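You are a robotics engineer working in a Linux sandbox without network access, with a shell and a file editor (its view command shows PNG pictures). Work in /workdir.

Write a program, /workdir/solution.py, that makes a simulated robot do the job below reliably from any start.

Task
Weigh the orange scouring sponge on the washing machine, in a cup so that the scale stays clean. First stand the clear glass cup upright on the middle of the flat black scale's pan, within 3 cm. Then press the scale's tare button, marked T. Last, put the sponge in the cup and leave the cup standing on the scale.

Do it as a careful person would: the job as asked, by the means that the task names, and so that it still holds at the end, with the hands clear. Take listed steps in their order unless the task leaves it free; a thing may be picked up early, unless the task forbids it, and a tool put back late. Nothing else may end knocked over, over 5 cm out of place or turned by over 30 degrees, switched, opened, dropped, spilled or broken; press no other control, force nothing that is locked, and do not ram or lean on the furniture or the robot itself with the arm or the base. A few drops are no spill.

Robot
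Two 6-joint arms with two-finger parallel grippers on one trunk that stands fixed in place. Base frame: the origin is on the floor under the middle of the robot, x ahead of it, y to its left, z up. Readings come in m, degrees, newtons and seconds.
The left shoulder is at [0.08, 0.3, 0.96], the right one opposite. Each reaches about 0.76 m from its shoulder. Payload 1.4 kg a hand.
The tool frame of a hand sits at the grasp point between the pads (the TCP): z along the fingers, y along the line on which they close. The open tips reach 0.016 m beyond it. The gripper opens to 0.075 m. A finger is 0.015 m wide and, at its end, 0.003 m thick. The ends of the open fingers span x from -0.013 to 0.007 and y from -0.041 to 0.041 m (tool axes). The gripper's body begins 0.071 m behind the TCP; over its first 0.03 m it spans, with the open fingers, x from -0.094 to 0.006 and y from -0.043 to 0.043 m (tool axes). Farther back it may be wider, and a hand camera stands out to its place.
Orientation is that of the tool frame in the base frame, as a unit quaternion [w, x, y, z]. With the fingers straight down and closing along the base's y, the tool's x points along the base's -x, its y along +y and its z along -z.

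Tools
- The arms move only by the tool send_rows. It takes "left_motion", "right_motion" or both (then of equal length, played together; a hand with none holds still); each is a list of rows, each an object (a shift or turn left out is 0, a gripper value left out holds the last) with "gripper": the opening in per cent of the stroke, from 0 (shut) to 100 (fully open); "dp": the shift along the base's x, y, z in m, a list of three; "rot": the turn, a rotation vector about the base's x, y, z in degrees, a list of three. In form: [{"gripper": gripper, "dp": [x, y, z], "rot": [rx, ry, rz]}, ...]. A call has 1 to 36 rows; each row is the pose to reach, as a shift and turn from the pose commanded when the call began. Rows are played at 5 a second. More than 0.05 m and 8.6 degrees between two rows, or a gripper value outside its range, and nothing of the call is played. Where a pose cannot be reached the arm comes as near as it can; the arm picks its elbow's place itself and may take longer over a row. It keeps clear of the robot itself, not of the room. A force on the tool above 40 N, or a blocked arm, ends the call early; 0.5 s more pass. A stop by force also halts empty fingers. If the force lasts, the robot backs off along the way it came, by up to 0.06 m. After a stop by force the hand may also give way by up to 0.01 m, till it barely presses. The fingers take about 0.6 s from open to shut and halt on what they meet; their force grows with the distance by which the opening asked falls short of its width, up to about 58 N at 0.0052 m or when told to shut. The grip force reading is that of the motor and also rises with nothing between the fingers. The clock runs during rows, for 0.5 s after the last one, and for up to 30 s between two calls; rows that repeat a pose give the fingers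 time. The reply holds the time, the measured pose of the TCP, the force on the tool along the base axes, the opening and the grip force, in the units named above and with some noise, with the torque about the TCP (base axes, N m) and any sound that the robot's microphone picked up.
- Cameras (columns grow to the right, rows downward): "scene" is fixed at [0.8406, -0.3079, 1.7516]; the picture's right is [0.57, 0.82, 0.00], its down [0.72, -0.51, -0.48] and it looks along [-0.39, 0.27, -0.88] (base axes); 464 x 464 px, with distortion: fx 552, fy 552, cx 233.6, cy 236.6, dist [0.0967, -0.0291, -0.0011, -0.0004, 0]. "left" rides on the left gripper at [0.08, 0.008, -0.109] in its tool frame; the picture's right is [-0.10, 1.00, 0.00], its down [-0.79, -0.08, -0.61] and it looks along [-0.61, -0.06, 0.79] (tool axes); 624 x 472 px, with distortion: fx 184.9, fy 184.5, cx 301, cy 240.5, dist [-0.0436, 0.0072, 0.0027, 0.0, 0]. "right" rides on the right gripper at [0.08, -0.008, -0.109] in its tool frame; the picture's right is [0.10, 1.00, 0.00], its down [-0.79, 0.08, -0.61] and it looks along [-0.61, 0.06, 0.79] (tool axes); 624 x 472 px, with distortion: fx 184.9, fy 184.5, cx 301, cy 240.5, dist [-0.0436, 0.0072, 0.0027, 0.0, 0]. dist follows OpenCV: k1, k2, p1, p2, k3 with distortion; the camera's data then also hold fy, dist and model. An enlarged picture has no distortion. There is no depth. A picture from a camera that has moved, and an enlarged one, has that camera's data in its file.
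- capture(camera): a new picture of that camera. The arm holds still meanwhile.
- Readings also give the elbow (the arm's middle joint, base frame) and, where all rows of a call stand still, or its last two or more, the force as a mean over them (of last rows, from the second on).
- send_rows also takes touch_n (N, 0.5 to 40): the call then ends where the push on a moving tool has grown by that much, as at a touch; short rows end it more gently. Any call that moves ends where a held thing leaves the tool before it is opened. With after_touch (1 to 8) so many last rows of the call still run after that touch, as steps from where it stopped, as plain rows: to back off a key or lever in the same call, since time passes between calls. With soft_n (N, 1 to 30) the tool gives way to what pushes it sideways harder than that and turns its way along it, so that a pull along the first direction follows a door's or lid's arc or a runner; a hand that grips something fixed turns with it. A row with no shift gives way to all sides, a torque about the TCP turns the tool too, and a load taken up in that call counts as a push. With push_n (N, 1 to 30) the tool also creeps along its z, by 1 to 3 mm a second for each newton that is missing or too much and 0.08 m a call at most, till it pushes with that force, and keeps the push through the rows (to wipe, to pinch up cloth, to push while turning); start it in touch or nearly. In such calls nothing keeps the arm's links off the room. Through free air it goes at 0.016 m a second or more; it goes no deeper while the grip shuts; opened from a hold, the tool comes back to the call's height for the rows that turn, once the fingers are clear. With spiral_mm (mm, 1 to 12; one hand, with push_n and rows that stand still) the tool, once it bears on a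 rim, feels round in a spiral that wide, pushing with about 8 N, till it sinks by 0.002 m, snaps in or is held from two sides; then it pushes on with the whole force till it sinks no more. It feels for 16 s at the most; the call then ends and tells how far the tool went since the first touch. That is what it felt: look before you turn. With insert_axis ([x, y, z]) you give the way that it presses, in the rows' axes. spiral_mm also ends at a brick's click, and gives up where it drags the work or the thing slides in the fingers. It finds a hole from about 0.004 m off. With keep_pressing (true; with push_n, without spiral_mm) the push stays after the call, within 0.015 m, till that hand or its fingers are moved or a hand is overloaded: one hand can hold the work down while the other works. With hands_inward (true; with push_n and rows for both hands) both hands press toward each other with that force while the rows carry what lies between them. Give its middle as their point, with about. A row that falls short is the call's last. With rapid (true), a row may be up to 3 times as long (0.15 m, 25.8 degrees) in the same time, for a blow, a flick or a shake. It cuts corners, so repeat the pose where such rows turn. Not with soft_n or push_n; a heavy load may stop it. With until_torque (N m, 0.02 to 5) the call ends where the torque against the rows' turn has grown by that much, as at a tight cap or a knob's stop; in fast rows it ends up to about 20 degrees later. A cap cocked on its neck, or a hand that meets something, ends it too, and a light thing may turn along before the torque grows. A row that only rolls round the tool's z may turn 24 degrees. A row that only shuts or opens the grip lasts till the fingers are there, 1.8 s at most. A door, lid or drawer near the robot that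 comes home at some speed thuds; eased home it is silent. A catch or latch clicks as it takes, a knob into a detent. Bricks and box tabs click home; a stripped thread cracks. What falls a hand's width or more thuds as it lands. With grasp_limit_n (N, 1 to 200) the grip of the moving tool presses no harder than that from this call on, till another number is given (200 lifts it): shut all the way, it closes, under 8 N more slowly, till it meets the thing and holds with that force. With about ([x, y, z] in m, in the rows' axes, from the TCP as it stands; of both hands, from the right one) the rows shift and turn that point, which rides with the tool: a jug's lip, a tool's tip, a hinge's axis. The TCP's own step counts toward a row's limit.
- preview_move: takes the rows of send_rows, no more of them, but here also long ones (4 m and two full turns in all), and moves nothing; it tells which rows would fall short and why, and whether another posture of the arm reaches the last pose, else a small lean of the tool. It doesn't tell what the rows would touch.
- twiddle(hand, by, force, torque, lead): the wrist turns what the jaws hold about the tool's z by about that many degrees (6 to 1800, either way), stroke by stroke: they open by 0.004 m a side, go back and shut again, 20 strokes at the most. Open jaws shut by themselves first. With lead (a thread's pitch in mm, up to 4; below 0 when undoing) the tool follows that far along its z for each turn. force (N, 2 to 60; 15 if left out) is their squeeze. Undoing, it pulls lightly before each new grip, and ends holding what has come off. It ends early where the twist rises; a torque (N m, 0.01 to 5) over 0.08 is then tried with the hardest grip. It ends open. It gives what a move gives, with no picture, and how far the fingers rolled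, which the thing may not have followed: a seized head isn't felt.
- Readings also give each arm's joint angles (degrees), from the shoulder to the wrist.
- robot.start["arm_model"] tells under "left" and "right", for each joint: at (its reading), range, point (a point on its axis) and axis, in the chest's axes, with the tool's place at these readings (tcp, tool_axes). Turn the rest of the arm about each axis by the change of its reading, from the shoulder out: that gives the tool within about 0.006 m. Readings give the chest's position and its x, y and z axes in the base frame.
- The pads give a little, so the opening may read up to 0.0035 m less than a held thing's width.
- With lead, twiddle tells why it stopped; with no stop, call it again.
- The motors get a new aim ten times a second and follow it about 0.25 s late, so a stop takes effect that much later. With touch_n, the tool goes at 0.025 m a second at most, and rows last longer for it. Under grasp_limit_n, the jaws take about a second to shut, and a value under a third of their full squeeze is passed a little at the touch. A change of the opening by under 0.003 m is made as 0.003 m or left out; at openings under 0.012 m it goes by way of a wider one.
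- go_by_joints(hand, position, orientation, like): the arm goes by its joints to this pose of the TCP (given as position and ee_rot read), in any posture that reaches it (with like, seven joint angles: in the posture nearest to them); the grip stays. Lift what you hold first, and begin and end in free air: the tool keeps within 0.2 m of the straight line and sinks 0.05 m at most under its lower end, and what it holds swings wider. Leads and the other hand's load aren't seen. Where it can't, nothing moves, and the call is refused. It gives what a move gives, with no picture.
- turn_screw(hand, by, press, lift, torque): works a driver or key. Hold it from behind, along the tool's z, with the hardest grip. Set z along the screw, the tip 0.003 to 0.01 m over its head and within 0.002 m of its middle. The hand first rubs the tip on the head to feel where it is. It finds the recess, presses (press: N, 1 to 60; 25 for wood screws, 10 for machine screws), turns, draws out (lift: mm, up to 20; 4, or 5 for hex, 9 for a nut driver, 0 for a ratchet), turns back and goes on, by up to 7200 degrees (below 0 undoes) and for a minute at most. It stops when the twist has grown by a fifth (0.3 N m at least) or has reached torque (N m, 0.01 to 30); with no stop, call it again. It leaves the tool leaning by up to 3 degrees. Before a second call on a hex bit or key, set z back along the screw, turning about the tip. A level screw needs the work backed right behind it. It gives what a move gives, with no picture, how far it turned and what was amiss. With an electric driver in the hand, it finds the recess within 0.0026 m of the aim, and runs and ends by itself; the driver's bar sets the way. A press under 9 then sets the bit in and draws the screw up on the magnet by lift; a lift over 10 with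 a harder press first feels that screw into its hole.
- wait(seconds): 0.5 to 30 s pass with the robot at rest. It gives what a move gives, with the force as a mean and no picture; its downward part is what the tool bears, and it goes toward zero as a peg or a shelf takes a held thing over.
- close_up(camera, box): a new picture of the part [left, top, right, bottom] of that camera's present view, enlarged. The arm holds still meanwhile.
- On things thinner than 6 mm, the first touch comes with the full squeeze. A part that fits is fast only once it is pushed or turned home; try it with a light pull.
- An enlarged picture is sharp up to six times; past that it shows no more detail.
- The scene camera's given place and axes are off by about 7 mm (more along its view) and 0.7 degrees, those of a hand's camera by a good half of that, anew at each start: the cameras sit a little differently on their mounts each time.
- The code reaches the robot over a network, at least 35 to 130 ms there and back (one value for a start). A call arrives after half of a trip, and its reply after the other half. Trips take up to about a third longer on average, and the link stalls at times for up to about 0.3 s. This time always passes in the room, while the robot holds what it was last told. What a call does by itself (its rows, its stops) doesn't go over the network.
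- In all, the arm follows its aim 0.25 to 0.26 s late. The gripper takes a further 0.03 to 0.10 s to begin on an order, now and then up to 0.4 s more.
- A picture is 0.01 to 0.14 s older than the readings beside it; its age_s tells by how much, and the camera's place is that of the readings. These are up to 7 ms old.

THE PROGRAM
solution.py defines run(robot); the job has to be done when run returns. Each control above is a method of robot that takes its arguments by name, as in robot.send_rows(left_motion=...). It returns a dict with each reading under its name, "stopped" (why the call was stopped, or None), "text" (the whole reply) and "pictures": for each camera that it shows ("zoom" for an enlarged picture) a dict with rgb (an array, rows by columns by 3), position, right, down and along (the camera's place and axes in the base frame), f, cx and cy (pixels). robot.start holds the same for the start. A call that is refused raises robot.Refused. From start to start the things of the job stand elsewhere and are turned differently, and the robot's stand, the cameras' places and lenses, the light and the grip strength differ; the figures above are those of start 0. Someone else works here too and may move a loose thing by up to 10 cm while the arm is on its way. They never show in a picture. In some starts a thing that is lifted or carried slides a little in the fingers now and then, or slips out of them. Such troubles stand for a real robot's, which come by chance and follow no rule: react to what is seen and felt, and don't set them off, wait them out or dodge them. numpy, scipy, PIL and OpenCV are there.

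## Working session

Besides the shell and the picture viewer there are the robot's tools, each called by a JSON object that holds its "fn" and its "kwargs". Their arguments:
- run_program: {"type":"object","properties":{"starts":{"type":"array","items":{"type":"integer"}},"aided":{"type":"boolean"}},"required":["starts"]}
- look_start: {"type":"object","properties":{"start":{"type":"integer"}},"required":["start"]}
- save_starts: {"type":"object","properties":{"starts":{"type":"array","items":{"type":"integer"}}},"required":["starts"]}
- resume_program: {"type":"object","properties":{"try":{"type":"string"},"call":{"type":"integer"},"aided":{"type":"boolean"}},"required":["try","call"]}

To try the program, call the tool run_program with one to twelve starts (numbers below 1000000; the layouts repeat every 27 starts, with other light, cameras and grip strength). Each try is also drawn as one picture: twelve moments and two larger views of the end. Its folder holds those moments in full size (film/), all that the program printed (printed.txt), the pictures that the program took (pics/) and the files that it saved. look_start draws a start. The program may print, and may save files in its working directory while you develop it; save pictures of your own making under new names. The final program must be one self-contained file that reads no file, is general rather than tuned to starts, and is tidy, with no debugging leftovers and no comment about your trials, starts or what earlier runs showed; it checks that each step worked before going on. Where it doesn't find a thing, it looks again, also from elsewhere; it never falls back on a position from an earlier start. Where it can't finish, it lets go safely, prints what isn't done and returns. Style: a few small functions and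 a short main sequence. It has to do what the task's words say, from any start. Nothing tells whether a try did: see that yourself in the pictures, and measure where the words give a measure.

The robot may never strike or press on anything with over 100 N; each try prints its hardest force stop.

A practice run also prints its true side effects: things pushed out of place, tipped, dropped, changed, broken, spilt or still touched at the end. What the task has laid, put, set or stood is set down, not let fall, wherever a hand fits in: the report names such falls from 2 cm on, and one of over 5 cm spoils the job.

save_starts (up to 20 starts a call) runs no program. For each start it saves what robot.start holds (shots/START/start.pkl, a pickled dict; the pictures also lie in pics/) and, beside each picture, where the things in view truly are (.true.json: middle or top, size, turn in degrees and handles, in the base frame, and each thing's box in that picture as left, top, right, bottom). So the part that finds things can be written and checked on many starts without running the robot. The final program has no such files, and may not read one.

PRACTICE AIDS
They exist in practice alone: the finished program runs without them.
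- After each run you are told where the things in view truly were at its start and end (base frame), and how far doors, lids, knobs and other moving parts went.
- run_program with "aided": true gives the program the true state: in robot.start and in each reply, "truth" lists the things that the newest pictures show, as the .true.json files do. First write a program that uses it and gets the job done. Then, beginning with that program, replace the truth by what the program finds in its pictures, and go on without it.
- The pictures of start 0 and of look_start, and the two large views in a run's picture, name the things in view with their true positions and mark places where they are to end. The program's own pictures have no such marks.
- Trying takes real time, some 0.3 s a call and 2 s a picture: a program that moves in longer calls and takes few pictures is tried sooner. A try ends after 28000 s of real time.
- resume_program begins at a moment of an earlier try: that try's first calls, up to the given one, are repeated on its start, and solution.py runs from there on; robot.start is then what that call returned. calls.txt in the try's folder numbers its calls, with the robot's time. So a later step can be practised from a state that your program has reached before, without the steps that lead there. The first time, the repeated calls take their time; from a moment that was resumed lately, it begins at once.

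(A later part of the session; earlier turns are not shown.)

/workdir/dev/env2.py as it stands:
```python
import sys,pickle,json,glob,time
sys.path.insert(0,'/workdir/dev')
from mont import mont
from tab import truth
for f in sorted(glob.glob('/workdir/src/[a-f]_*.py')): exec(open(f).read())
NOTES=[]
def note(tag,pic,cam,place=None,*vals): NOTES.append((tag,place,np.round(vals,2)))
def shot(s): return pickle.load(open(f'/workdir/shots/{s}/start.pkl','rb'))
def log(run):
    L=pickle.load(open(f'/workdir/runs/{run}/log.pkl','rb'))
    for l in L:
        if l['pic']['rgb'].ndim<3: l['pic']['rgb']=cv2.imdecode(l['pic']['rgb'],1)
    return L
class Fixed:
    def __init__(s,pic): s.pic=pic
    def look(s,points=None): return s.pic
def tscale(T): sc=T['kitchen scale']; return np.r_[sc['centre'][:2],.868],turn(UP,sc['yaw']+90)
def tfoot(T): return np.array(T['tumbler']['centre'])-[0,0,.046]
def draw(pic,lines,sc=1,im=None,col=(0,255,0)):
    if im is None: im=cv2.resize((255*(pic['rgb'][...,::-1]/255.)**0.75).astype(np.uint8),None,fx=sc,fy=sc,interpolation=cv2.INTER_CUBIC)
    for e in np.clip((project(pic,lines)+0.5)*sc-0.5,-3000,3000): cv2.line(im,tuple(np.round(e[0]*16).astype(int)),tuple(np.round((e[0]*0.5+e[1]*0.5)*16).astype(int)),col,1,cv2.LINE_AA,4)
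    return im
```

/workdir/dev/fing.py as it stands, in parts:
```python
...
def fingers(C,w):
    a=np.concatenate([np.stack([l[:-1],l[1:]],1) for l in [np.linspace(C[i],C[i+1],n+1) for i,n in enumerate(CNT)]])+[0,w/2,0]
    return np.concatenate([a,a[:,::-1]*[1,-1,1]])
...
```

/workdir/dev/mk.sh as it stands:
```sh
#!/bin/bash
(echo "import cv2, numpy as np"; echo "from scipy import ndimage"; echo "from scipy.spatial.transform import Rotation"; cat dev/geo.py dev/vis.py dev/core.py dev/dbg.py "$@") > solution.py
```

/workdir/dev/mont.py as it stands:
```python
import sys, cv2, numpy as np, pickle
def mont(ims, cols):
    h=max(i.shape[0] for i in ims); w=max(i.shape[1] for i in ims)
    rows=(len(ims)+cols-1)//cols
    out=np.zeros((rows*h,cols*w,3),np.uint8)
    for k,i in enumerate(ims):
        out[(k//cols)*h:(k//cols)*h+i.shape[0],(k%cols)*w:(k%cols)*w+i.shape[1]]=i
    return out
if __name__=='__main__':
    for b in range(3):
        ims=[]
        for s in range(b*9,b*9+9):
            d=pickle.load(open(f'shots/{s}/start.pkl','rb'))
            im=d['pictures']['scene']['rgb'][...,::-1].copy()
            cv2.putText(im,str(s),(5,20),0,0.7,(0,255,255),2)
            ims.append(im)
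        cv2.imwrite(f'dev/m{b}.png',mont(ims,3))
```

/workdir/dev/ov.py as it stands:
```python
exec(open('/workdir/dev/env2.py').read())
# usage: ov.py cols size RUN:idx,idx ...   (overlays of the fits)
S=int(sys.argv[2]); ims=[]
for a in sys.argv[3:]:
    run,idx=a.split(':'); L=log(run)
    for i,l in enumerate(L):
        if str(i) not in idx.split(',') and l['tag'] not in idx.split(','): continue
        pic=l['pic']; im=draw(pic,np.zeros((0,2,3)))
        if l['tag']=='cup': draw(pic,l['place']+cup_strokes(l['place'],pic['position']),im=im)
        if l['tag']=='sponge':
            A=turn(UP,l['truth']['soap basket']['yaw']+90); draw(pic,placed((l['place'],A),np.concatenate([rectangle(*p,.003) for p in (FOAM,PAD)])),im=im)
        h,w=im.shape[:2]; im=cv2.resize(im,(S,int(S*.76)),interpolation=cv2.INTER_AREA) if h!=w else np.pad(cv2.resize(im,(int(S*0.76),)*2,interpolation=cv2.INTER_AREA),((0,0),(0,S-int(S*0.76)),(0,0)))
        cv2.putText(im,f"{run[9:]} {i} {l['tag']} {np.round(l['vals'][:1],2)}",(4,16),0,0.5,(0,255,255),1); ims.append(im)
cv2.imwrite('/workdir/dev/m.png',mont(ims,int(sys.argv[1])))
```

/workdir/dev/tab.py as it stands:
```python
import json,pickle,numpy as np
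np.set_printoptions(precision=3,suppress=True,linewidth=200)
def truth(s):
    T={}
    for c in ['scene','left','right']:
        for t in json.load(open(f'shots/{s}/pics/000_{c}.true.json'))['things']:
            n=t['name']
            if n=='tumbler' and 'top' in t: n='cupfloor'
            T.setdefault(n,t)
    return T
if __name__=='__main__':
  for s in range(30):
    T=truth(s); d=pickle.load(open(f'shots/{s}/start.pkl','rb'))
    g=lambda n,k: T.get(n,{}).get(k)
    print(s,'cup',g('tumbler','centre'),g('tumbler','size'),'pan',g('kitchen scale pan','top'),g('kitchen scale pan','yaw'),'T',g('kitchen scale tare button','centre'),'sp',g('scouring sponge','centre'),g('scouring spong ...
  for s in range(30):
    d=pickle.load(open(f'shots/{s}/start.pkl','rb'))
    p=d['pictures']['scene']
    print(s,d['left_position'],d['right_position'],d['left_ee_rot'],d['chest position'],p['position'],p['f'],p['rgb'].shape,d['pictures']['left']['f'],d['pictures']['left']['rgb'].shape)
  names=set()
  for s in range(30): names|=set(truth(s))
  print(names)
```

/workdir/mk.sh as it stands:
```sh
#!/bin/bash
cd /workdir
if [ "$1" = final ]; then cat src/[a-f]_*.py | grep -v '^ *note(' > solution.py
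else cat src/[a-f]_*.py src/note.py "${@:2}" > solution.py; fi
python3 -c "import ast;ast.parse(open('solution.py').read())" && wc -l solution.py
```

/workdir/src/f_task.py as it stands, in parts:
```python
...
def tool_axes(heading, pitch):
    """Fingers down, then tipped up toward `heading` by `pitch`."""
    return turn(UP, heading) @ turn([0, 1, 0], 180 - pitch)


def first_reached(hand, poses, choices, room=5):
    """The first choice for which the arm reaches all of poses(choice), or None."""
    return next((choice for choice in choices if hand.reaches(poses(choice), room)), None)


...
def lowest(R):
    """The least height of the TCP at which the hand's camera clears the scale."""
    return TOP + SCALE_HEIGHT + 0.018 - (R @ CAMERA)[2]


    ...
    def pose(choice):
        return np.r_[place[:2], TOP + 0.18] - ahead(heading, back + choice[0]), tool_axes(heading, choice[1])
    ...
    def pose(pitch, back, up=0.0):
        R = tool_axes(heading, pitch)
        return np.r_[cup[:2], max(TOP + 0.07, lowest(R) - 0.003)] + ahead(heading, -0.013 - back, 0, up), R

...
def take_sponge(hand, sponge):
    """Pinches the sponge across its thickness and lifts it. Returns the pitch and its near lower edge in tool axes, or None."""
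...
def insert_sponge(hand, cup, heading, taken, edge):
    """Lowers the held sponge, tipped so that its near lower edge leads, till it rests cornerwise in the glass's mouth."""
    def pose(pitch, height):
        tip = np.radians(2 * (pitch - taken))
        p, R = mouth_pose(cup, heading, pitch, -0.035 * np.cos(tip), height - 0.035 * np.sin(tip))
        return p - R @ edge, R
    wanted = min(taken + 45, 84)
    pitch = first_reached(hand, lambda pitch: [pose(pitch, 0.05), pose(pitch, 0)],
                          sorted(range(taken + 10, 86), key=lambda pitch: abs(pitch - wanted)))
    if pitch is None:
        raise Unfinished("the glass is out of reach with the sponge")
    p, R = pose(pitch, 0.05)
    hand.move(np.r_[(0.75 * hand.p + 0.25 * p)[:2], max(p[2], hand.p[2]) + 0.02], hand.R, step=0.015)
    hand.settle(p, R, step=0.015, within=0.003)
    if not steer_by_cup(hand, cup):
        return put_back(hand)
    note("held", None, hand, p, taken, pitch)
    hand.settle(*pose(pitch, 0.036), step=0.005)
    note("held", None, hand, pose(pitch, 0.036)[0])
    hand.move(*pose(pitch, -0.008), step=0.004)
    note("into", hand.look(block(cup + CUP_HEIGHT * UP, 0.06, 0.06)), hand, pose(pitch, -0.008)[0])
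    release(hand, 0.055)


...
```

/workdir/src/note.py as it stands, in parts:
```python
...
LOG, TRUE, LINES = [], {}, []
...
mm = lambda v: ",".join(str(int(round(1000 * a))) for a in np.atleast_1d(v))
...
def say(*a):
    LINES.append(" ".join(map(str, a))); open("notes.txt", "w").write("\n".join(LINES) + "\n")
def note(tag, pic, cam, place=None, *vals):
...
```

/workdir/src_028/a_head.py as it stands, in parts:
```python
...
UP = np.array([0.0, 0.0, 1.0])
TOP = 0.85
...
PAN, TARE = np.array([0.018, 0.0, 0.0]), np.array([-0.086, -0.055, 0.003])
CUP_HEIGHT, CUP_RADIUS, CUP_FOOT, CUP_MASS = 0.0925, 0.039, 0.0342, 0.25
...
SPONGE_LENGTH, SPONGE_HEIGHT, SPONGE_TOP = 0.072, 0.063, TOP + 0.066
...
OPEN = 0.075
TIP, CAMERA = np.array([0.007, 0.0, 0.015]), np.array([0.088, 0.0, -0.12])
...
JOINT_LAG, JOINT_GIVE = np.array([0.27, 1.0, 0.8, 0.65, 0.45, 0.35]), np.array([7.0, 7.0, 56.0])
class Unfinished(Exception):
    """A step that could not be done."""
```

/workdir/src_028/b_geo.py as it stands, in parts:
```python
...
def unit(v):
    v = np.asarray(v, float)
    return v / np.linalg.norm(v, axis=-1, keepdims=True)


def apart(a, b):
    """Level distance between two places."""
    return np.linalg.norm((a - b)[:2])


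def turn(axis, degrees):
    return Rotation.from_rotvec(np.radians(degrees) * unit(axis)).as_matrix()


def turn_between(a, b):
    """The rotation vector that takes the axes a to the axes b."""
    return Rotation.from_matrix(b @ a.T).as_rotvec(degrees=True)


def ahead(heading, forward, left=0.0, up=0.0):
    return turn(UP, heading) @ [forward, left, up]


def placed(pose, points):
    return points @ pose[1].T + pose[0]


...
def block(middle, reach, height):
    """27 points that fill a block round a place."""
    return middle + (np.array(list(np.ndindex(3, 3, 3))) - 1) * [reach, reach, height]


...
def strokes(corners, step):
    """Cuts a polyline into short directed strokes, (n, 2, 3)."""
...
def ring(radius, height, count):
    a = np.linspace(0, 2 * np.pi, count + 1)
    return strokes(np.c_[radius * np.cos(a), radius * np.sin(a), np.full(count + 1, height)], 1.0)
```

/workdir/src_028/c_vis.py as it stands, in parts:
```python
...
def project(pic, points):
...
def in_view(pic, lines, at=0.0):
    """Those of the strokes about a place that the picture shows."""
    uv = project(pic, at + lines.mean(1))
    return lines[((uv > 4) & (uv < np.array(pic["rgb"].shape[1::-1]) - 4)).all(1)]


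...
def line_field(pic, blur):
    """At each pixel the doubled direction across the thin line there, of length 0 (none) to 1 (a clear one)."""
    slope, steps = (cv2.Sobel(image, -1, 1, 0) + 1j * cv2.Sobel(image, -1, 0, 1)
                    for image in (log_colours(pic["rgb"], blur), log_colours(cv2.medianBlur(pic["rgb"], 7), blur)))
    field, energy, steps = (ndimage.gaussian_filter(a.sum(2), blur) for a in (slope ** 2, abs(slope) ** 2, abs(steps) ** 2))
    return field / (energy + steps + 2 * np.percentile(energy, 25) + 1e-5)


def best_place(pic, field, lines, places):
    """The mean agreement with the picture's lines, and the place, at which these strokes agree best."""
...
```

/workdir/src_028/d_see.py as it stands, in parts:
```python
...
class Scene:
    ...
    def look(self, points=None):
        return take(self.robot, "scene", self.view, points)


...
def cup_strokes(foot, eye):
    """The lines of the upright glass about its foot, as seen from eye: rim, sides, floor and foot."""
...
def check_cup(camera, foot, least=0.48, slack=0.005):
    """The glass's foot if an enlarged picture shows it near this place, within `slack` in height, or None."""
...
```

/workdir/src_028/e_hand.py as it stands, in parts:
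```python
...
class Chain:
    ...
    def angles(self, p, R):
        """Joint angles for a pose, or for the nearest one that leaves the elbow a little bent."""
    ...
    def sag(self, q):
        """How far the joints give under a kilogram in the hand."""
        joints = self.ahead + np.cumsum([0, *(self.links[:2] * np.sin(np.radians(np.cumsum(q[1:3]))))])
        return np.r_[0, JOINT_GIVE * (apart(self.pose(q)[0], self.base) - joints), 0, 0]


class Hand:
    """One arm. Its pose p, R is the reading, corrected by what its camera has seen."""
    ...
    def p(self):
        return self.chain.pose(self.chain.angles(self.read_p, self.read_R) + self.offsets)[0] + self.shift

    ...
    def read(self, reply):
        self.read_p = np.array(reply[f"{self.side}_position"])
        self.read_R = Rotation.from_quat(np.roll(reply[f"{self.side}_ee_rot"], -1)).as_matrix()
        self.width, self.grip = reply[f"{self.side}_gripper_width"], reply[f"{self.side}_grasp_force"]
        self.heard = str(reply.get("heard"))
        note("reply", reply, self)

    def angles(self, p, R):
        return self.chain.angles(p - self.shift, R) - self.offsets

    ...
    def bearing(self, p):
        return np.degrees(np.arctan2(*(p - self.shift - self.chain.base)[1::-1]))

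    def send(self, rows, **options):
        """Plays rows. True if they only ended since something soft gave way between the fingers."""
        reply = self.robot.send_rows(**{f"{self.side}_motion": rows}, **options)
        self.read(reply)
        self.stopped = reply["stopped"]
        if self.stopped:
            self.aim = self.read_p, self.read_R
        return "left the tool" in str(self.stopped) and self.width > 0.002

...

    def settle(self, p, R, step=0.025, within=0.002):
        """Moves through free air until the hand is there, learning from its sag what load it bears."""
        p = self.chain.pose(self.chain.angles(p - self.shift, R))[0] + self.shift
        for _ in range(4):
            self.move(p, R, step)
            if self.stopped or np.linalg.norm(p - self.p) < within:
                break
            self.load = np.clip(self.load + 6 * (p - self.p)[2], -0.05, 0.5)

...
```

```bash
cd /workdir && python3 - <<'E'
exec(open('/workdir/dev/env2.py').read())
seen={}
for s in range(40):
    d=shot(s)
    for side in('left','right'):
        k=(side,tuple(np.round(np.array(d[side+'_position'])*25)/25),tuple(np.round(np.array(d[side+'_ee_rot'])*5)/5+0)); seen.setdefault(k,[]).append(s)
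for k,v in seen.items(): print(k[0],shot(v[0])[k[0]+'_position'],shot(v[0])[k[0]+'_ee_rot'],shot(v[0])[k[0]+'_joint angles'],shot(v[0])[k[0]+'_elbow'],v)
fs=sorted(glob.glob('runs/029_start10/film/*.png'))
ims=[cv2.resize(cv2.imread(f),(464,464)) for f in (fs[0],fs[2])]+[cv2.resize(cv2.imread('shots/10/pics/000_scene.png'),(464,464))]
cv2.imwrite('dev/m.png',np.hstack(ims[:2]))
E
```

```text
left [0.3066, 0.2988, 0.8849] [0.003, 0.003, 1.0, -0.004] [0.0, 7.9, 0.0, 118.3, 53.6, 89.5, -0.3] [0.1161, 0.3, 1.2221] [0, 2, 3, 6, 8, 17, 18, 23, 25, 26, 29, 30, 35, 38, 39]
right [0.3058, -0.3001, 0.8842] [0.001, -0.001, 1.0, 0.004] [-0.3, 7.9, 0.0, 118.4, 53.5, 89.6, -0.3] [0.116, -0.3, 1.221] [0, 5, 17, 20, 21, 22, 24, 26, 27, 36]
left [0.4002, 0.2994, 0.9] [0.002, 0.004, 1.0, 0.002] [0.2, 26.4, 0.0, 90.2, 63.2, 90.2, -0.2] [0.1971, 0.299, 1.196] [1, 14, 15, 21]
right [0.3981, -0.3032, 0.8844] [0.002, 0.001, 1.0, -0.003] [-0.3, 26.8, 0.0, 93.3, 59.7, 90.4, -0.2] [0.199, -0.3009, 1.196] [1, 3, 4, 10, 13, 14, 15, 16, 23, 28, 29, 30, 31, 37]
right [0.3976, -0.298, 0.8845] [0.001, -0.005, 1.0, 0.003] [0.2, 26.8, 0.0, 93.3, 59.8, 89.7, -0.3] [0.1991, -0.2988, 1.1961] [2, 6, 7, 8, 11, 12, 19, 33, 34, 35, 38, 39]
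left [0.3059, 0.3002, 0.8849] [0.002, 0.004, 1.0, 0.003] [0.2, 7.9, 0.0, 118.4, 53.6, 90.3, -0.3] [0.1159, 0.3001, 1.2221] [4, 5, 7, 9, 11, 12, 20, 22, 24, 27, 31, 32, 33, 34, 36]
right [0.3082, -0.2997, 0.8837] [0.005, -0.005, 1.0, -0.003] [0.3, 8.0, 0.0, 118.3, 53.1, 90.3, -0.3] [0.1169, -0.3, 1.221] [9, 18, 25, 32]
left [0.3099, 0.2988, 0.8883] [0.483, 0.003, 0.875, -0.001] [0.3, -43.8, 0.0, 170.2, -4.3, 90.0, 0.0] [-0.1031, 0.3011, 1.151] [10, 37]
left [0.3939, 0.3024, 0.8921] [-0.006, 0.001, 1.0, 0.003] [-0.2, 26.3, 0.0, 92.3, 62.0, 90.3, -0.3] [0.1968, 0.301, 1.197] [13, 16, 19]
left [0.4003, 0.2999, 0.901] [0.004, 0.004, 1.0, 0.003] [0.2, 26.2, 0.0, 90.2, 63.2, 90.4, -0.3] [0.1972, 0.3001, 1.1971] [28]
```

View /workdir/dev/m.png

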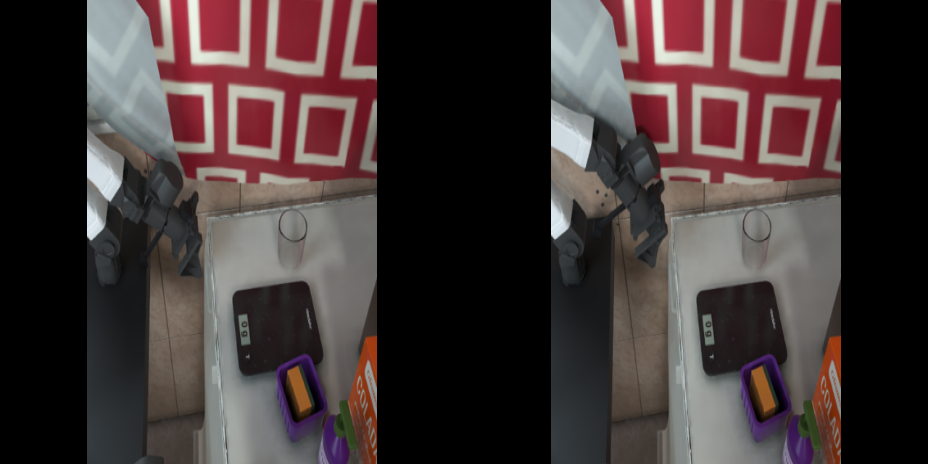

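```bash
cd /workdir && python3 - <<'E'
s=open('src/e_hand.py').read()
a=s.index('    def send(self'); b=s.index('    def settle(')
new='''    def send(self, rows, aim, **options):
        """Plays rows that end at this aim. True if they only stopped since something soft gave way between the fingers."""
        reply = self.robot.send_rows(**{f"{self.side}_motion": rows}, **options)
        self.read(reply)
        self.stopped = reply["stopped"]
        self.aim = (self.read_p, self.read_R) if self.stopped else aim
        return "left the tool" in str(self.stopped) and self.width > 0.002

    def jaws(self, width, rows=3, **options):
        for _ in range(3):
            if not self.send([dict(gripper=100 * width / OPEN)] * rows, self.aim, **options):
                break

    def aims_to(self, p, R, step):
        """Poses to command for a straight move. Each joint is led by its friction's lag, and let go at the end."""
        way, rot = p - self.p, turn_between(self.R, R)
        n = int(np.clip(np.ceil(max(np.linalg.norm(way) / step, np.linalg.norm(rot) / 4)), 1, 28))
        path = np.array([self.angles(p - t * way, Rotation.from_rotvec(-t * rot, True).as_matrix() @ R)
                         for t in np.linspace(1, 0, n + 1)])
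        lead = JOINT_LAG * np.tanh(np.diff(path, axis=0) * min(n, 4) / 0.25)
        last, aims = self.chain.angles(*self.aim), []
        for q in [path[0] + 0.8 * lead[0], *(path[1:] + lead), path[-1] + lead[-1], path[-1]]:
            q = np.clip(q - self.load * self.chain.sag(q), self.chain.low + 2, self.chain.high - 2)
            (p0, R0), (p1, R1) = self.chain.pose(last), self.chain.pose(q)
            pieces = 1 + int(max(np.linalg.norm(p1 - p0) / 0.032, np.linalg.norm(turn_between(R0, R1)) / 6))
            aims += [self.chain.pose(between) for between in np.linspace(last, q, pieces + 1)[1:]]
            last = q
        return aims

    def move(self, p, R, step=0.025):
        for _ in range(3):
            (p0, R0), aims = self.aim, self.aims_to(p, R, step)
            rows = [dict(dp=(aim[0] - p0).tolist(), rot=turn_between(R0, aim[1]).tolist()) for aim in aims[:36]]
            if not self.send(rows, aims[len(rows) - 1]) and (self.stopped or len(rows) == len(aims)):
                break

'''
open('src/e_hand.py','w').write(s[:a]+new+s[b:])
s=open('src/f_task.py').read()
s=s.replace('''    hand.move(np.r_[(0.75 * hand.p + 0.25 * p)[:2], max(p[2], hand.p[2]) + 0.02], hand.R, step=0.015)
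''','''    partly = Rotation.from_rotvec(0.4 * turn_between(hand.R, R), True).as_matrix() @ hand.R
    hand.move(np.r_[(0.6 * hand.p + 0.4 * p)[:2], p[2] + 0.005], partly, step=0.015)
''')
open('src/f_task.py','w').write(s)
E
cat > dev/t26.py <<'E'
exec(open('/workdir/dev/env2.py').read())
class Rb: pass
r=Rb(); r.start=shot(26); h=Hand(r,'right'); c=h.chain
print(c.base,c.ahead,c.links,c.wrist,c.low,c.high, r.start['arm_model']['right']['range'])
for z in (.91,.92,.93,.94):
    o=[]
    for pitch in (60,66,72,76,80,84,88,92):
        R=tool_axes(0,pitch); w=R@c.wrist; sl=np.radians(180-pitch)
        up=z+w[2]-c.links[2]*np.cos(sl)-c.base[2]
        x=c.ahead+np.sqrt((c.links[0]+c.links[1])**2-up**2)+c.links[2]*np.sin(sl)-w[0]
        o.append(f"{pitch}: {x:.3f} cam {z+(R@CAMERA)[2]:.3f}")
    print(z,' | '.join(o))
for s in (0,1,3,10,14,15,19,21):
    T=truth(s); r.start=shot(s); scale=tscale(T); pan=placed(scale,PAN)
    hand=min([Hand(r,x) for x in('left','right')],key=lambda h:apart(h.chain.base,scale[0]))
    top=np.r_[T['scouring sponge']['centre'][:2],SPONGE_TOP]; M=[]
    hand.move=hand.settle=lambda p,R,**k:(M.append((p,R)),setattr(hand,'read_p',p),setattr(hand,'read_R',R)); hand.jaws=lambda *a,**k:None; hand.look=lambda *a:None; hand.grip=9
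    spot_sponge=lambda *a:(top,0); steer_by_cup=lambda *a:True
    g=take_sponge(hand,(top,turn(UP,T['soap basket']['yaw']+90))); n=len(M); insert_sponge(hand,pan,hand.bearing(pan)-12,*g)
    print(s,g[0],[np.round(hand.angles(*m)[[2,3]]).tolist() for m in M[n-1:n+2]],np.round([m[0][2] for m in M[n-1:n+2]],3))
E
python3 dev/t26.py; for r in 027_start14 028_start14 029_start0 029_start26 029_start25 029_start21; do echo $r; grep "^cup" runs/$r/notes.txt | grep -v "^cups" | awk '{split($6,a,",");split($8,b,","); printf "%d,%d ", a[1]-b[1],a[2]-b[2]}' | tr ' ' '\n' | uniq | head -9 | tr '\n' ' '; echo; done
```

```text
[ 0.06 -0.3   0.96] 0.020000000000000004 [np.float64(0.2639937309861733), np.float64(0.25222501858459645), np.float64(0.07395187272071357)] [-0.044  0.    -0.166] [-147.999  -87.995    0.     -74.243  -88.824 -118.002] [173.001 118.005 161.229 101.757  87.176 117.998] [[-148.0, 173.0], [-88.0, 118.0], [0.0, 0.0], [2.0, 175.0], [-88.0, 88.0], [2.0, 178.0], [-118.0, 118.0]]
0.91 60: 0.711 cam 0.894 | 66: 0.730 cam 0.878 | 72: 0.747 cam 0.863 | 76: 0.756 cam 0.854 | 80: 0.764 cam 0.844 | 84: 0.770 cam 0.835 | 88: 0.775 cam 0.826 | 92: 0.778 cam 0.818
0.92 60: 0.709 cam 0.904 | 66: 0.728 cam 0.888 | 72: 0.746 cam 0.873 | 76: 0.755 cam 0.864 | 80: 0.763 cam 0.854 | 84: 0.770 cam 0.845 | 88: 0.775 cam 0.836 | 92: 0.778 cam 0.828
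0.93 60: 0.706 cam 0.914 | 66: 0.726 cam 0.898 | 72: 0.744 cam 0.883 | 76: 0.754 cam 0.874 | 80: 0.762 cam 0.864 | 84: 0.769 cam 0.855 | 88: 0.774 cam 0.846 | 92: 0.778 cam 0.838
0.94 60: 0.703 cam 0.924 | 66: 0.724 cam 0.908 | 72: 0.742 cam 0.893 | 76: 0.752 cam 0.884 | 80: 0.761 cam 0.874 | 84: 0.768 cam 0.865 | 88: 0.774 cam 0.856 | 92: 0.778 cam 0.848
0 10 [[39.0, 95.0], [35.0, 85.0], [63.0, 39.0]] [0.985 1.046 1.041]
1 63 [[19.0, 41.0], [42.0, 26.0], [74.0, -8.0]] [0.985 1.061 1.056]
3 19 [[26.0, 95.0], [56.0, 70.0], [100.0, 19.0]] [0.985 1.046 1.041]
10 35 [[18.0, 78.0], [64.0, 44.0], [110.0, -12.0]] [0.985 1.046 1.041]
14 63 [[19.0, 41.0], [42.0, 26.0], [74.0, -8.0]] [0.985 1.061 1.056]
15 31 [[15.0, 91.0], [58.0, 55.0], [103.0, -4.0]] [0.985 1.046 1.041]
19 48 [[15.0, 68.0], [56.0, 35.0], [95.0, -16.0]] [0.984 1.05  1.045]
21 15 [[26.0, 96.0], [24.0, 83.0], [56.0, 34.0]] [0.985 1.046 1.041]
027_start14
623,391 674,164 677,171 
028_start14
623,391 605,330 672,167 674,175 675,175 
029_start0
768,-49 731,-8 747,1 765,9 776,15 777,15 777,16 777,17 777,19 
029_start26
780,-40 791,-49 806,-62 818,-71 825,-78 829,-81 830,-81 832,-82 
029_start25
708,21 703,19 706,22 673,3 604,-152 603,-150 
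029_start21
725,88 708,9 689,43 671,73 582,61 642,-115 636,-113 
```

```bash
cd /workdir; head -20 runs/029_start26/notes.txt | cut -c1-120; echo; sed -n '3,21p' runs/029_start0/notes.txt | cut -c1-120; python3 dev/ov.py 3 420 029_start26:6,7,8 029_start0:10,11,12
```

```text
scale S 0.48 0.73 at 583,-132,868
mount H 0.94 -1.63 -5.17 -0.56
locate H 0.77 162.0 6.61 3.69 3.87 2.88 -1.87 -2.06
cups S 0.73 0.3 0.3
cup S 0.62 106.0 at 781,-36,860 err 1,4,10 tilt 0
locate H 0.99 72.0 1.55 0.29 4.36 -0.69 -0.68 -0.0
cup H 0.63 106.0 at 771,-37,854 err -9,3,4 tilt 0
cup H 0.35 106.0 at 764,-46,859 err -16,-6,9 tilt 0
cup H 0.42 106.0 at 790,-32,854 err 10,8,4 tilt 0
drag H 69.0 0.02 off -1,3,1 w 72 g 0.0 F [ 2.  1. -0.] L -10
drag H 69.0 0.01 off -8,-1,-2 w 72 g 0.1 F [-4. -1. -1.] L -17
drag H 69.0 0.0 off -13,-3,-2 w 72 g 0.1 F [ 0. -0.  1.] L -43
drag H 69.0 -0.0 off -19,-6,-3 w 71 g 0.0 F [-3. -1. -0.] L -43
locate H 0.86 86.0 -12.04 1.44 -6.19 -0.19 0.2 -0.28
cup H 0.62 106.0 at 788,-43,855 err -3,6,5 tilt 0
cup H 0.42 106.0 at 784,-52,859 err -7,-3,9 tilt 0
cup H 0.43 106.0 at 798,-39,857 err 7,10,7 tilt 0
drag H 75.0 0.02 off -1,3,2 w 70 g 3.4 F [-3.  0. -0.] L -11
drag H 75.0 0.01 off -2,2,-2 w 71 g 0.0 F [ 4.  2. -0.] L 10
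drag H 75.0 0.0 off -8,-2,1 w 72 g 0.1 F [ 1. -0.  1.] L 10

locate H 0.86 162.0 2.2 -2.85 -1.39 -2.22 0.07 0.7
cups S 0.77 0.39 0.38
cup S 0.72 106.0 at 772,-50,865 err 4,-1,15 tilt 0
locate H 0.93 89.0 -1.89 3.09 2.98 -0.14 -0.38 -0.26
cup H 0.65 106.0 at 773,-46,851 err 5,3,1 tilt 0
cup H 0.32 106.0 at 789,-53,857 err 58,-45,7 tilt 0
locate H 0.94 85.0 0.66 -1.26 -0.88 0.0 0.07 -0.11
cup H 0.19 106.0 at 773,-63,860 err 42,-55,10 tilt 0
cups H 0.56 0.31 0.23
cup H 0.68 106.0 at 735,-2,852 err 4,6,2 tilt 0
cup H 0.51 106.0 at 729,-2,856 err -2,6,6 tilt 0
cup H 0.5 106.0 at 746,4,855 err 15,12,5 tilt 0
drag H 64.0 0.02 off 0,-1,-9 w 70 g 3.1 F [ 5.  2. -1.] L 63
drag H 64.0 0.01 off -3,-2,2 w 71 g 3.3 F [ 2.  2. -0.] L 2
drag H 64.0 0.0 off -11,-5,-8 w 72 g 0.1 F [ 0.  0. -1.] L 26
drag H 64.0 -0.0 off -16,-8,-4 w 69 g 0.1 F [ 0.  0. -0.] L -5
locate H 0.85 93.0 -6.46 -5.61 -7.1 0.09 0.1 0.09
cup H 0.67 106.0 at 752,6,852 err 5,5,2 tilt 0
cup H 0.45 106.0 at 745,7,856 err -2,6,6 tilt 0
```

View /workdir/dev/m.png

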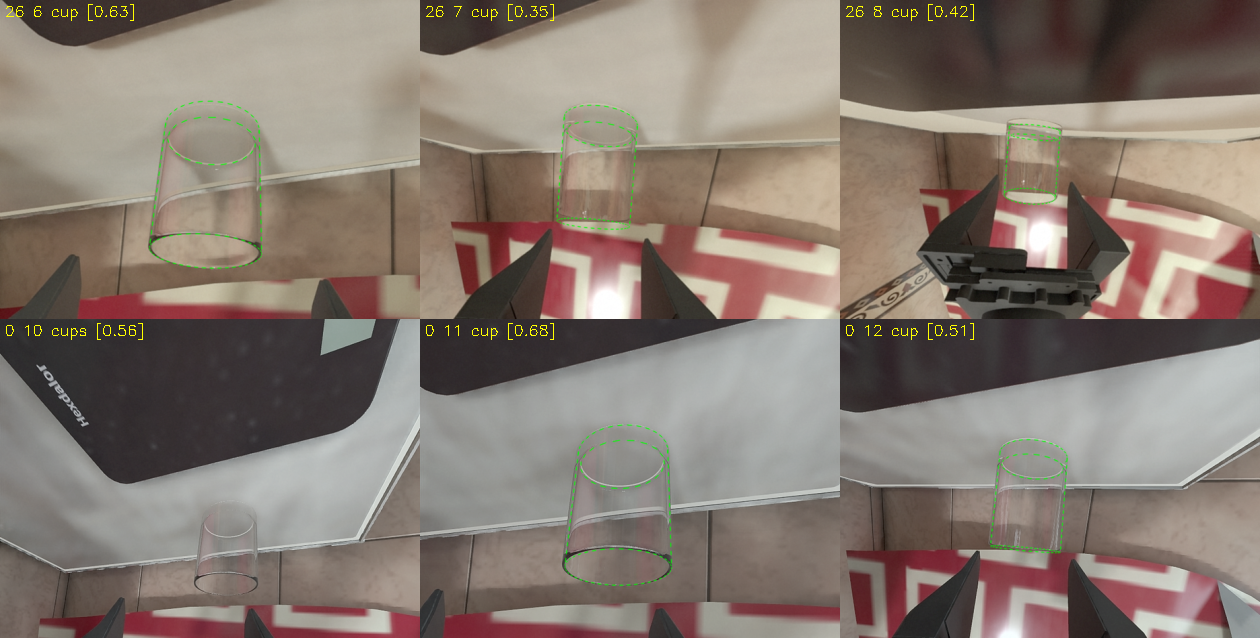

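```bash
cd /workdir && cat > dev/t27.py <<'E'
exec(open('/workdir/dev/env2.py').read())
def box(*reach_step):
    return np.stack(np.meshgrid(*[np.arange(-r,r+1e-6,s) for r,s in reach_step],indexing='ij'),-1).reshape(-1,len(reach_step))
def fit(pic,foot,rolls=(-3,-1.5,0,1.5,3)):
    mid=foot+CUP_HEIGHT/2*UP; sight=unit(mid-pic['position']); side=unit(np.cross(UP,sight)); A=np.array([side,np.cross(sight,side)])
    coarse,fine=line_field(pic,2.0),line_field(pic,.8); res=[]
    for d in np.arange(-.036,.0361,.004):
        f=foot+d*sight; lines=in_view(pic,cup_strokes(f,pic['position']),f)
        _,f=best_place(pic,coarse,lines[::2],f+box((.02,.002),(.016,.002))@A); lines=in_view(pic,cup_strokes(f,pic['position']),f)
        best=(0,f,0)
        for roll in rolls:
            l=(lines-CUP_HEIGHT/2*UP)@turn(sight,roll).T+CUP_HEIGHT/2*UP
            s,g=best_place(pic,fine,l,f+box((.002,.0005),(.002,.0005))@A)
            if s>best[0]: best=(s,g,roll)
        res.append(best)
    return res,sight
if __name__=='__main__':
  for run,n in (('029_start26',6),('029_start0',6),('029_start21',8),('029_start25',6),('029_start17',4)):
    L=log(run); k=0
    for i,l in enumerate(L):
        if l['tag']=='cup' and 'R' in l and np.degrees(np.arccos(-l['R'][2,2]))>59 and l['p'][2]<1 and L[i-1]['tag']=='cup' and k<n:
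            k+=1; t=tfoot(l['truth'])
            if apart(t,l['place'])>.04: continue
            res,sight=fit(l['pic'],l['place']); b=max(res,key=lambda r:r[0])
            print(run[9:],i,'z',round(l['p'][2],3),'old',round(l['vals'][0],2),'new',round(b[0],2),'roll',b[2],'d',np.round((b[1]-l['place'])*1000),' '.join(f"{int(r[0]*100)}" for r in res))
E
python3 dev/t27.py
```

```text
26 7 z 0.964 old 0.35 new 0.41 roll -1.5 d [ 8.  2. -3.] 23 23 22 23 27 27 31 32 35 35 37 40 39 36 31 32 33 26 29
26 8 z 0.92 old 0.42 new 0.42 roll -1.5 d [ 0.  0. -0.] 27 26 24 21 23 32 37 40 40 42 41 38 36 32 26 22 27 25 22
26 11 z 0.98 old 0.42 new 0.43 roll 1.5 d [ 4.  1. -2.] 23 22 18 29 26 30 33 35 39 42 42 37 35 33 33 34 32 31 32
26 12 z 0.938 old 0.43 new 0.43 roll 0 d [ 0. -0.  0.] 23 28 31 31 31 36 43 35 38 43 41 35 30 27 26 27 25 23 23
26 15 z 0.983 old 0.38 new 0.4 roll -1.5 d [ 0. -0.  0.] 19 17 18 18 20 28 29 29 35 39 37 36 35 27 30 26 24 20 27
26 16 z 0.938 old 0.41 new 0.43 roll 0 d [-11.  -5.  -4.] 27 23 22 25 26 37 42 32 38 41 37 32 29 26 24 26 24 23 21
0 12 z 0.963 old 0.51 new 0.51 roll 1.5 d [ 1. -2.  0.] 25 23 21 20 19 24 31 46 49 51 48 42 36 41 41 38 38 39 38
0 13 z 0.918 old 0.5 new 0.5 roll 1.5 d [ 0. -0.  0.] 28 30 26 24 40 44 49 45 47 50 47 42 41 39 34 28 24 22 33
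0 16 z 0.971 old 0.45 new 0.45 roll 1.5 d [ 4.  1. -1.] 17 15 19 22 26 31 36 39 40 44 44 33 30 29 24 31 26 21 21
0 17 z 0.925 old 0.52 new 0.52 roll 0 d [ 0. -0.  0.] 24 28 30 29 32 40 48 51 47 51 48 45 41 32 31 26 24 30 26
0 20 z 0.987 old 0.52 new 0.52 roll 0 d [ 0. -0.  0.] 18 20 22 25 25 26 33 41 46 51 48 36 37 28 36 27 27 28 27
21 19 z 0.963 old 0.47 new 0.47 roll 0 d [ 0. -0.  0.] 32 31 31 33 28 31 40 44 47 47 45 42 40 39 37 35 36 36 38
21 20 z 0.921 old 0.38 new 0.39 roll 3 d [-0.  0.  0.] 21 21 27 28 32 36 36 35 39 39 36 34 32 32 35 35 34 34 36
21 23 z 0.965 old 0.51 new 0.51 roll 0 d [ 0. -0.  0.] 23 23 24 27 26 27 29 38 45 51 47 44 44 39 36 41 40 39 38
21 24 z 0.918 old 0.32 new 0.43 roll 1.5 d [-15.  -5.  -2.] 39 39 40 42 40 43 41 36 32 32 30 27 20 19 29 28 30 28 27
21 27 z 0.965 old 0.5 new 0.5 roll 0 d [ 0. -0.  0.] 24 24 23 26 26 25 29 38 45 49 47 43 44 37 35 36 38 36 37
21 28 z 0.922 old 0.39 new 0.41 roll 0 d [-0. -0. -1.] 27 28 31 31 38 38 39 40 39 40 38 34 33 32 30 33 32 31 30
21 31 z 0.963 old 0.52 new 0.52 roll 0 d [ 0. -0.  0.] 28 28 30 29 28 33 37 46 50 52 47 44 43 39 42 38 39 36 40
25 7 z 0.966 old 0.48 new 0.48 roll 0 d [ 0. -0.  0.] 19 22 27 29 34 39 45 46 45 48 44 43 39 37 37 37 39 38 38
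25 8 z 0.919 old 0.4 new 0.41 roll 0 d [-0. -0.  0.] 21 22 18 18 24 22 22 32 36 41 38 32 38 37 33 36 29 24 21
25 13 z 0.964 old 0.44 new 0.44 roll 0 d [ 0. -0.  0.] 23 22 25 23 25 29 35 40 42 44 44 39 36 35 34 38 37 36 37
25 14 z 0.92 old 0.38 new 0.4 roll 0 d [3. 3. 1.] 22 23 27 19 20 23 26 26 33 39 40 33 29 34 36 34 33 29 25
25 19 z 0.965 old 0.45 new 0.47 roll 1.5 d [-1.  2.  0.] 25 23 24 26 28 30 39 42 44 47 42 41 37 37 39 39 40 40 39
25 20 z 0.918 old 0.38 new 0.42 roll 1.5 d [-0.  0. -1.] 19 22 20 25 27 25 22 31 35 41 39 35 41 39 34 34 32 29 22
17 7 z 0.977 old 0.5 new 0.5 roll 0 d [ 0. -0.  0.] 23 19 20 20 23 23 22 32 46 49 47 43 41 37 38 36 32 28 29
17 8 z 0.932 old 0.5 new 0.51 roll 0 d [ 0.  0. -0.] 21 22 21 23 24 26 31 39 47 50 44 44 45 45 43 42 37 33 32
17 11 z 0.965 old 0.53 new 0.53 roll 0 d [ 0. -0.  0.] 31 33 34 33 32 32 41 47 51 53 44 43 41 41 40 38 38 37 37
17 12 z 0.921 old 0.42 new 0.43 roll 0 d [-4. -1. -1.] 27 26 24 23 29 26 23 34 43 42 41 37 34 36 38 39 32 30 26
```

```bash
cd /workdir && cat > dev/t28.py <<'E'
exec(open('/workdir/dev/env2.py').read())
ims=[]
for a in sys.argv[1:]:
    run,i=a.split(':'); l=log(run)[int(i)]; pic=l['pic']; lines=l['place']+cup_strokes(l['place'],pic['position'])
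    uv=project(pic,lines.reshape(-1,3)); c=(uv.min(0)+uv.max(0))/2; h=np.ptp(uv[:,1])*.65; k=320/(2*h)
    M=np.array([[k,0,130-k*c[0]],[0,k,160-k*c[1]]]); im=cv2.warpAffine(np.ascontiguousarray(pic['rgb'][...,::-1]),M,(260,320),flags=cv2.INTER_CUBIC)
    im=cv2.normalize(im,None,0,255,cv2.NORM_MINMAX); im2=im.copy()
    for e in project(pic,lines): cv2.circle(im2,tuple(np.round(M@np.r_[e[0],1]).astype(int)),1,(0,255,0),-1)
    ims.append(np.vstack([im,im2]))
cv2.imwrite('/workdir/dev/m.png',np.hstack(ims))
E
python3 dev/t28.py 029_start26:7 029_start26:8 029_start0:13 029_start21:20 029_start25:8
```

```text
(no output)
```

View /workdir/dev/m.png

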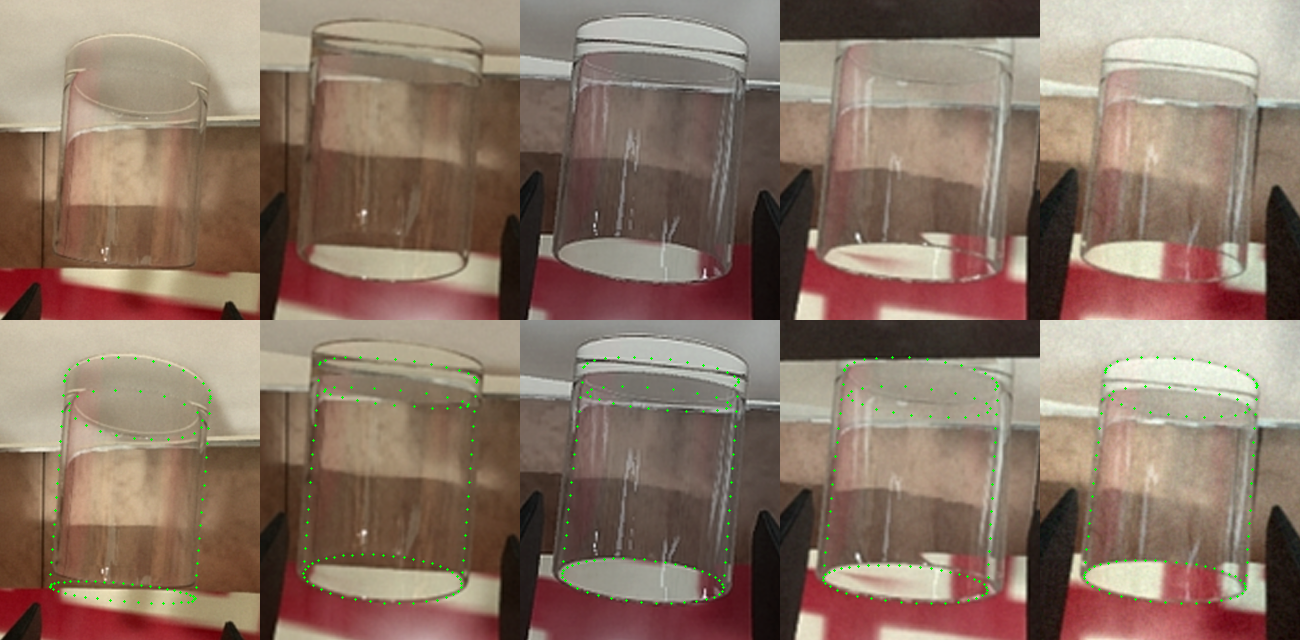

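```bash
cd /workdir && cat > dev/t29.py <<'E'
exec(open('/workdir/dev/t27.py').read().split("if __name__")[0])
WALL=float(sys.argv[1]); 
def cup_strokes(foot, eye):
    x, distance = unit((eye - foot) * [1, 1, 0]), apart(eye, foot)
    cos = np.clip((CUP_FOOT + (CUP_RADIUS - CUP_FOOT) * (eye - foot)[2] / CUP_HEIGHT) / distance, 0, 1)
    outs=[cos * x + sign * np.sqrt(1 - cos ** 2) * np.cross(UP, x) for sign in (-1, 1)]
    sides = [strokes([CUP_FOOT * out, CUP_RADIUS * out + CUP_HEIGHT * UP], 0.006) for out in outs]
    sides += [strokes([(CUP_FOOT+.0006-WALL) * out+.012*UP, (CUP_RADIUS-WALL) * out + CUP_HEIGHT * UP], 0.006) for out in outs]
    base = ring(CUP_FOOT, 0, 48)
    return np.concatenate([ring(CUP_RADIUS, CUP_HEIGHT, 40), *sides, ring(0.032, 0.01, 20), base[base.mean(1) @ x > 0]])
for run,idx in (('029_start26',(7,8,12,16)),('029_start0',(12,13,17)),('029_start21',(19,20,28)),('029_start25',(7,8,14)),('029_start17',(7,8,12))):
    L=log(run)
    for i in idx:
        l=L[i]; res,sight=fit(l['pic'],l['place'],(-1.5,0,1.5)); b=max(res,key=lambda r:r[0])
        print(run[9:],i,round(b[0],2),'d',round((b[1]-l['place'])@sight*1000),'err',np.round((b[1]-tfoot(l['truth']))*1000),' '.join(f"{int(r[0]*100)}" for r in res[1:-4]))
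E
python3 dev/t29.py 0.0027
```

```text
26 7 0.43 d 8 err [-8. -4.  5.] 23 23 21 24 28 30 33 36 36 40 43 41 37 31
26 8 0.42 d 0 err [9. 9. 3.] 30 26 29 33 35 39 39 40 41 40 37 35 31 26
26 12 0.46 d -12 err [-4.  6.  3.] 28 31 34 36 38 46 38 40 41 40 35 31 27 26
26 16 0.44 d -12 err [ 3.  7. -2.] 21 27 30 30 40 44 31 38 39 36 34 30 33 32
0 12 0.55 d 0 err [-1.  4.  6.] 17 22 25 26 31 38 48 52 54 53 45 37 36 39
0 13 0.52 d -12 err [5. 5. 2.] 29 29 27 41 49 51 47 38 49 46 43 43 41 36
0 17 0.53 d 0 err [14.  8.  6.] 29 30 33 31 44 50 52 49 52 48 45 44 40 35
21 19 0.47 d -4 err [-3. -1.  5.] 27 28 31 27 32 41 45 47 47 43 41 39 36 37
21 20 0.39 d -4 err [9. 3. 7.] 28 31 32 35 38 37 36 38 37 36 34 34 36 36
21 28 0.4 d -8 err [11.  7.  7.] 32 34 37 38 39 39 40 37 38 37 32 29 34 33
25 7 0.48 d 0 err [6. 2. 3.] 24 31 31 36 39 43 46 44 47 45 41 38 33 37
25 8 0.43 d 0 err [ 0. -1.  5.] 21 21 21 26 27 26 31 37 43 38 26 37 35 37
25 14 0.42 d 4 err [6. 2. 3.] 23 24 19 23 26 29 28 35 41 42 36 24 24 34
17 7 0.54 d 0 err [4. 1. 6.] 21 22 21 22 26 31 38 50 53 50 47 41 37 37
17 8 0.54 d 0 err [11.  3.  2.] 22 22 26 27 32 37 46 51 54 50 46 46 45 48
17 12 0.46 d -4 err [8. 1. 4.] 24 23 24 30 28 29 38 45 44 42 37 30 36 38
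```

```bash
cd /workdir && cat > dev/e15.py <<'E'


def shot(hand, cup, tag):
    pic = hand.look(block(cup + 0.06 * UP, 0.045, 0.045)); side = Scene(hand.robot).look(block(cup + 0.07 * UP, 0.06, 0.03))
    t = np.array(TRUE["tumbler"]["centre"]); A = turn(UP, hand.bearing(cup))
    shot.t0 = getattr(shot, "t0", t)
    note("side", side, None); note("step", pic, hand)
    say(tag, "tcp-cup", mm(A.T @ (hand.p - cup)), "moved", mm(A.T @ (t - shot.t0)), "w", mm(hand.width), "g", hand.grip, "q", np.round(hand.chain.angles(hand.read_p, hand.read_R)))
def draw_nearer(hand, scale, cup):
    heading = hand.bearing(cup)
    def pose(pitch, back, up=0.0):
        R = tool_axes(heading, pitch)
        return np.r_[cup[:2], max(TOP + 0.07, lowest(R) - 0.003)] + ahead(heading, -0.013 - back, 0, up), R
    pitch = first_reached(hand, lambda pitch: [pose(pitch, 0.008)], range(60, 76), 3) or 76
    hand.jaws(OPEN)
    for up in (0.075, 0.05):
        hand.settle(*pose(pitch, 0.05, up), within=0.003)
        seen = check_cup(hand, cup, 0.3, 0.02); seen = check_cup(hand, seen, 0.3)
        say("steer", pitch, mm(cup - seen)); hand.shift += cup - seen
    for back in (0.04, 0.028, 0.02, 0.014, 0.008, 0.002):
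        hand.jaws(OPEN)
        hand.settle(*pose(pitch, back), step=0.005); shot(hand, cup, f"at {back}")
        if back < 0.025:
            hand.jaws(0.071, 5, grasp_limit_n=3); say("   closed w", round(hand.width, 4), "g", hand.grip)
    hand.move(hand.p + ahead(heading, -0.04) + 0.003 * UP, pose(pitch, 0)[1], step=0.004); shot(hand, cup, "pulled")
    hand.jaws(OPEN); hand.move(hand.p + ahead(heading, -0.035, 0, 0.04), hand.R); shot(hand, cup, "left")
    raise Unfinished("experiment")
E
bash mk.sh dbg dev/e15.py
```

```text
979 solution.py
```

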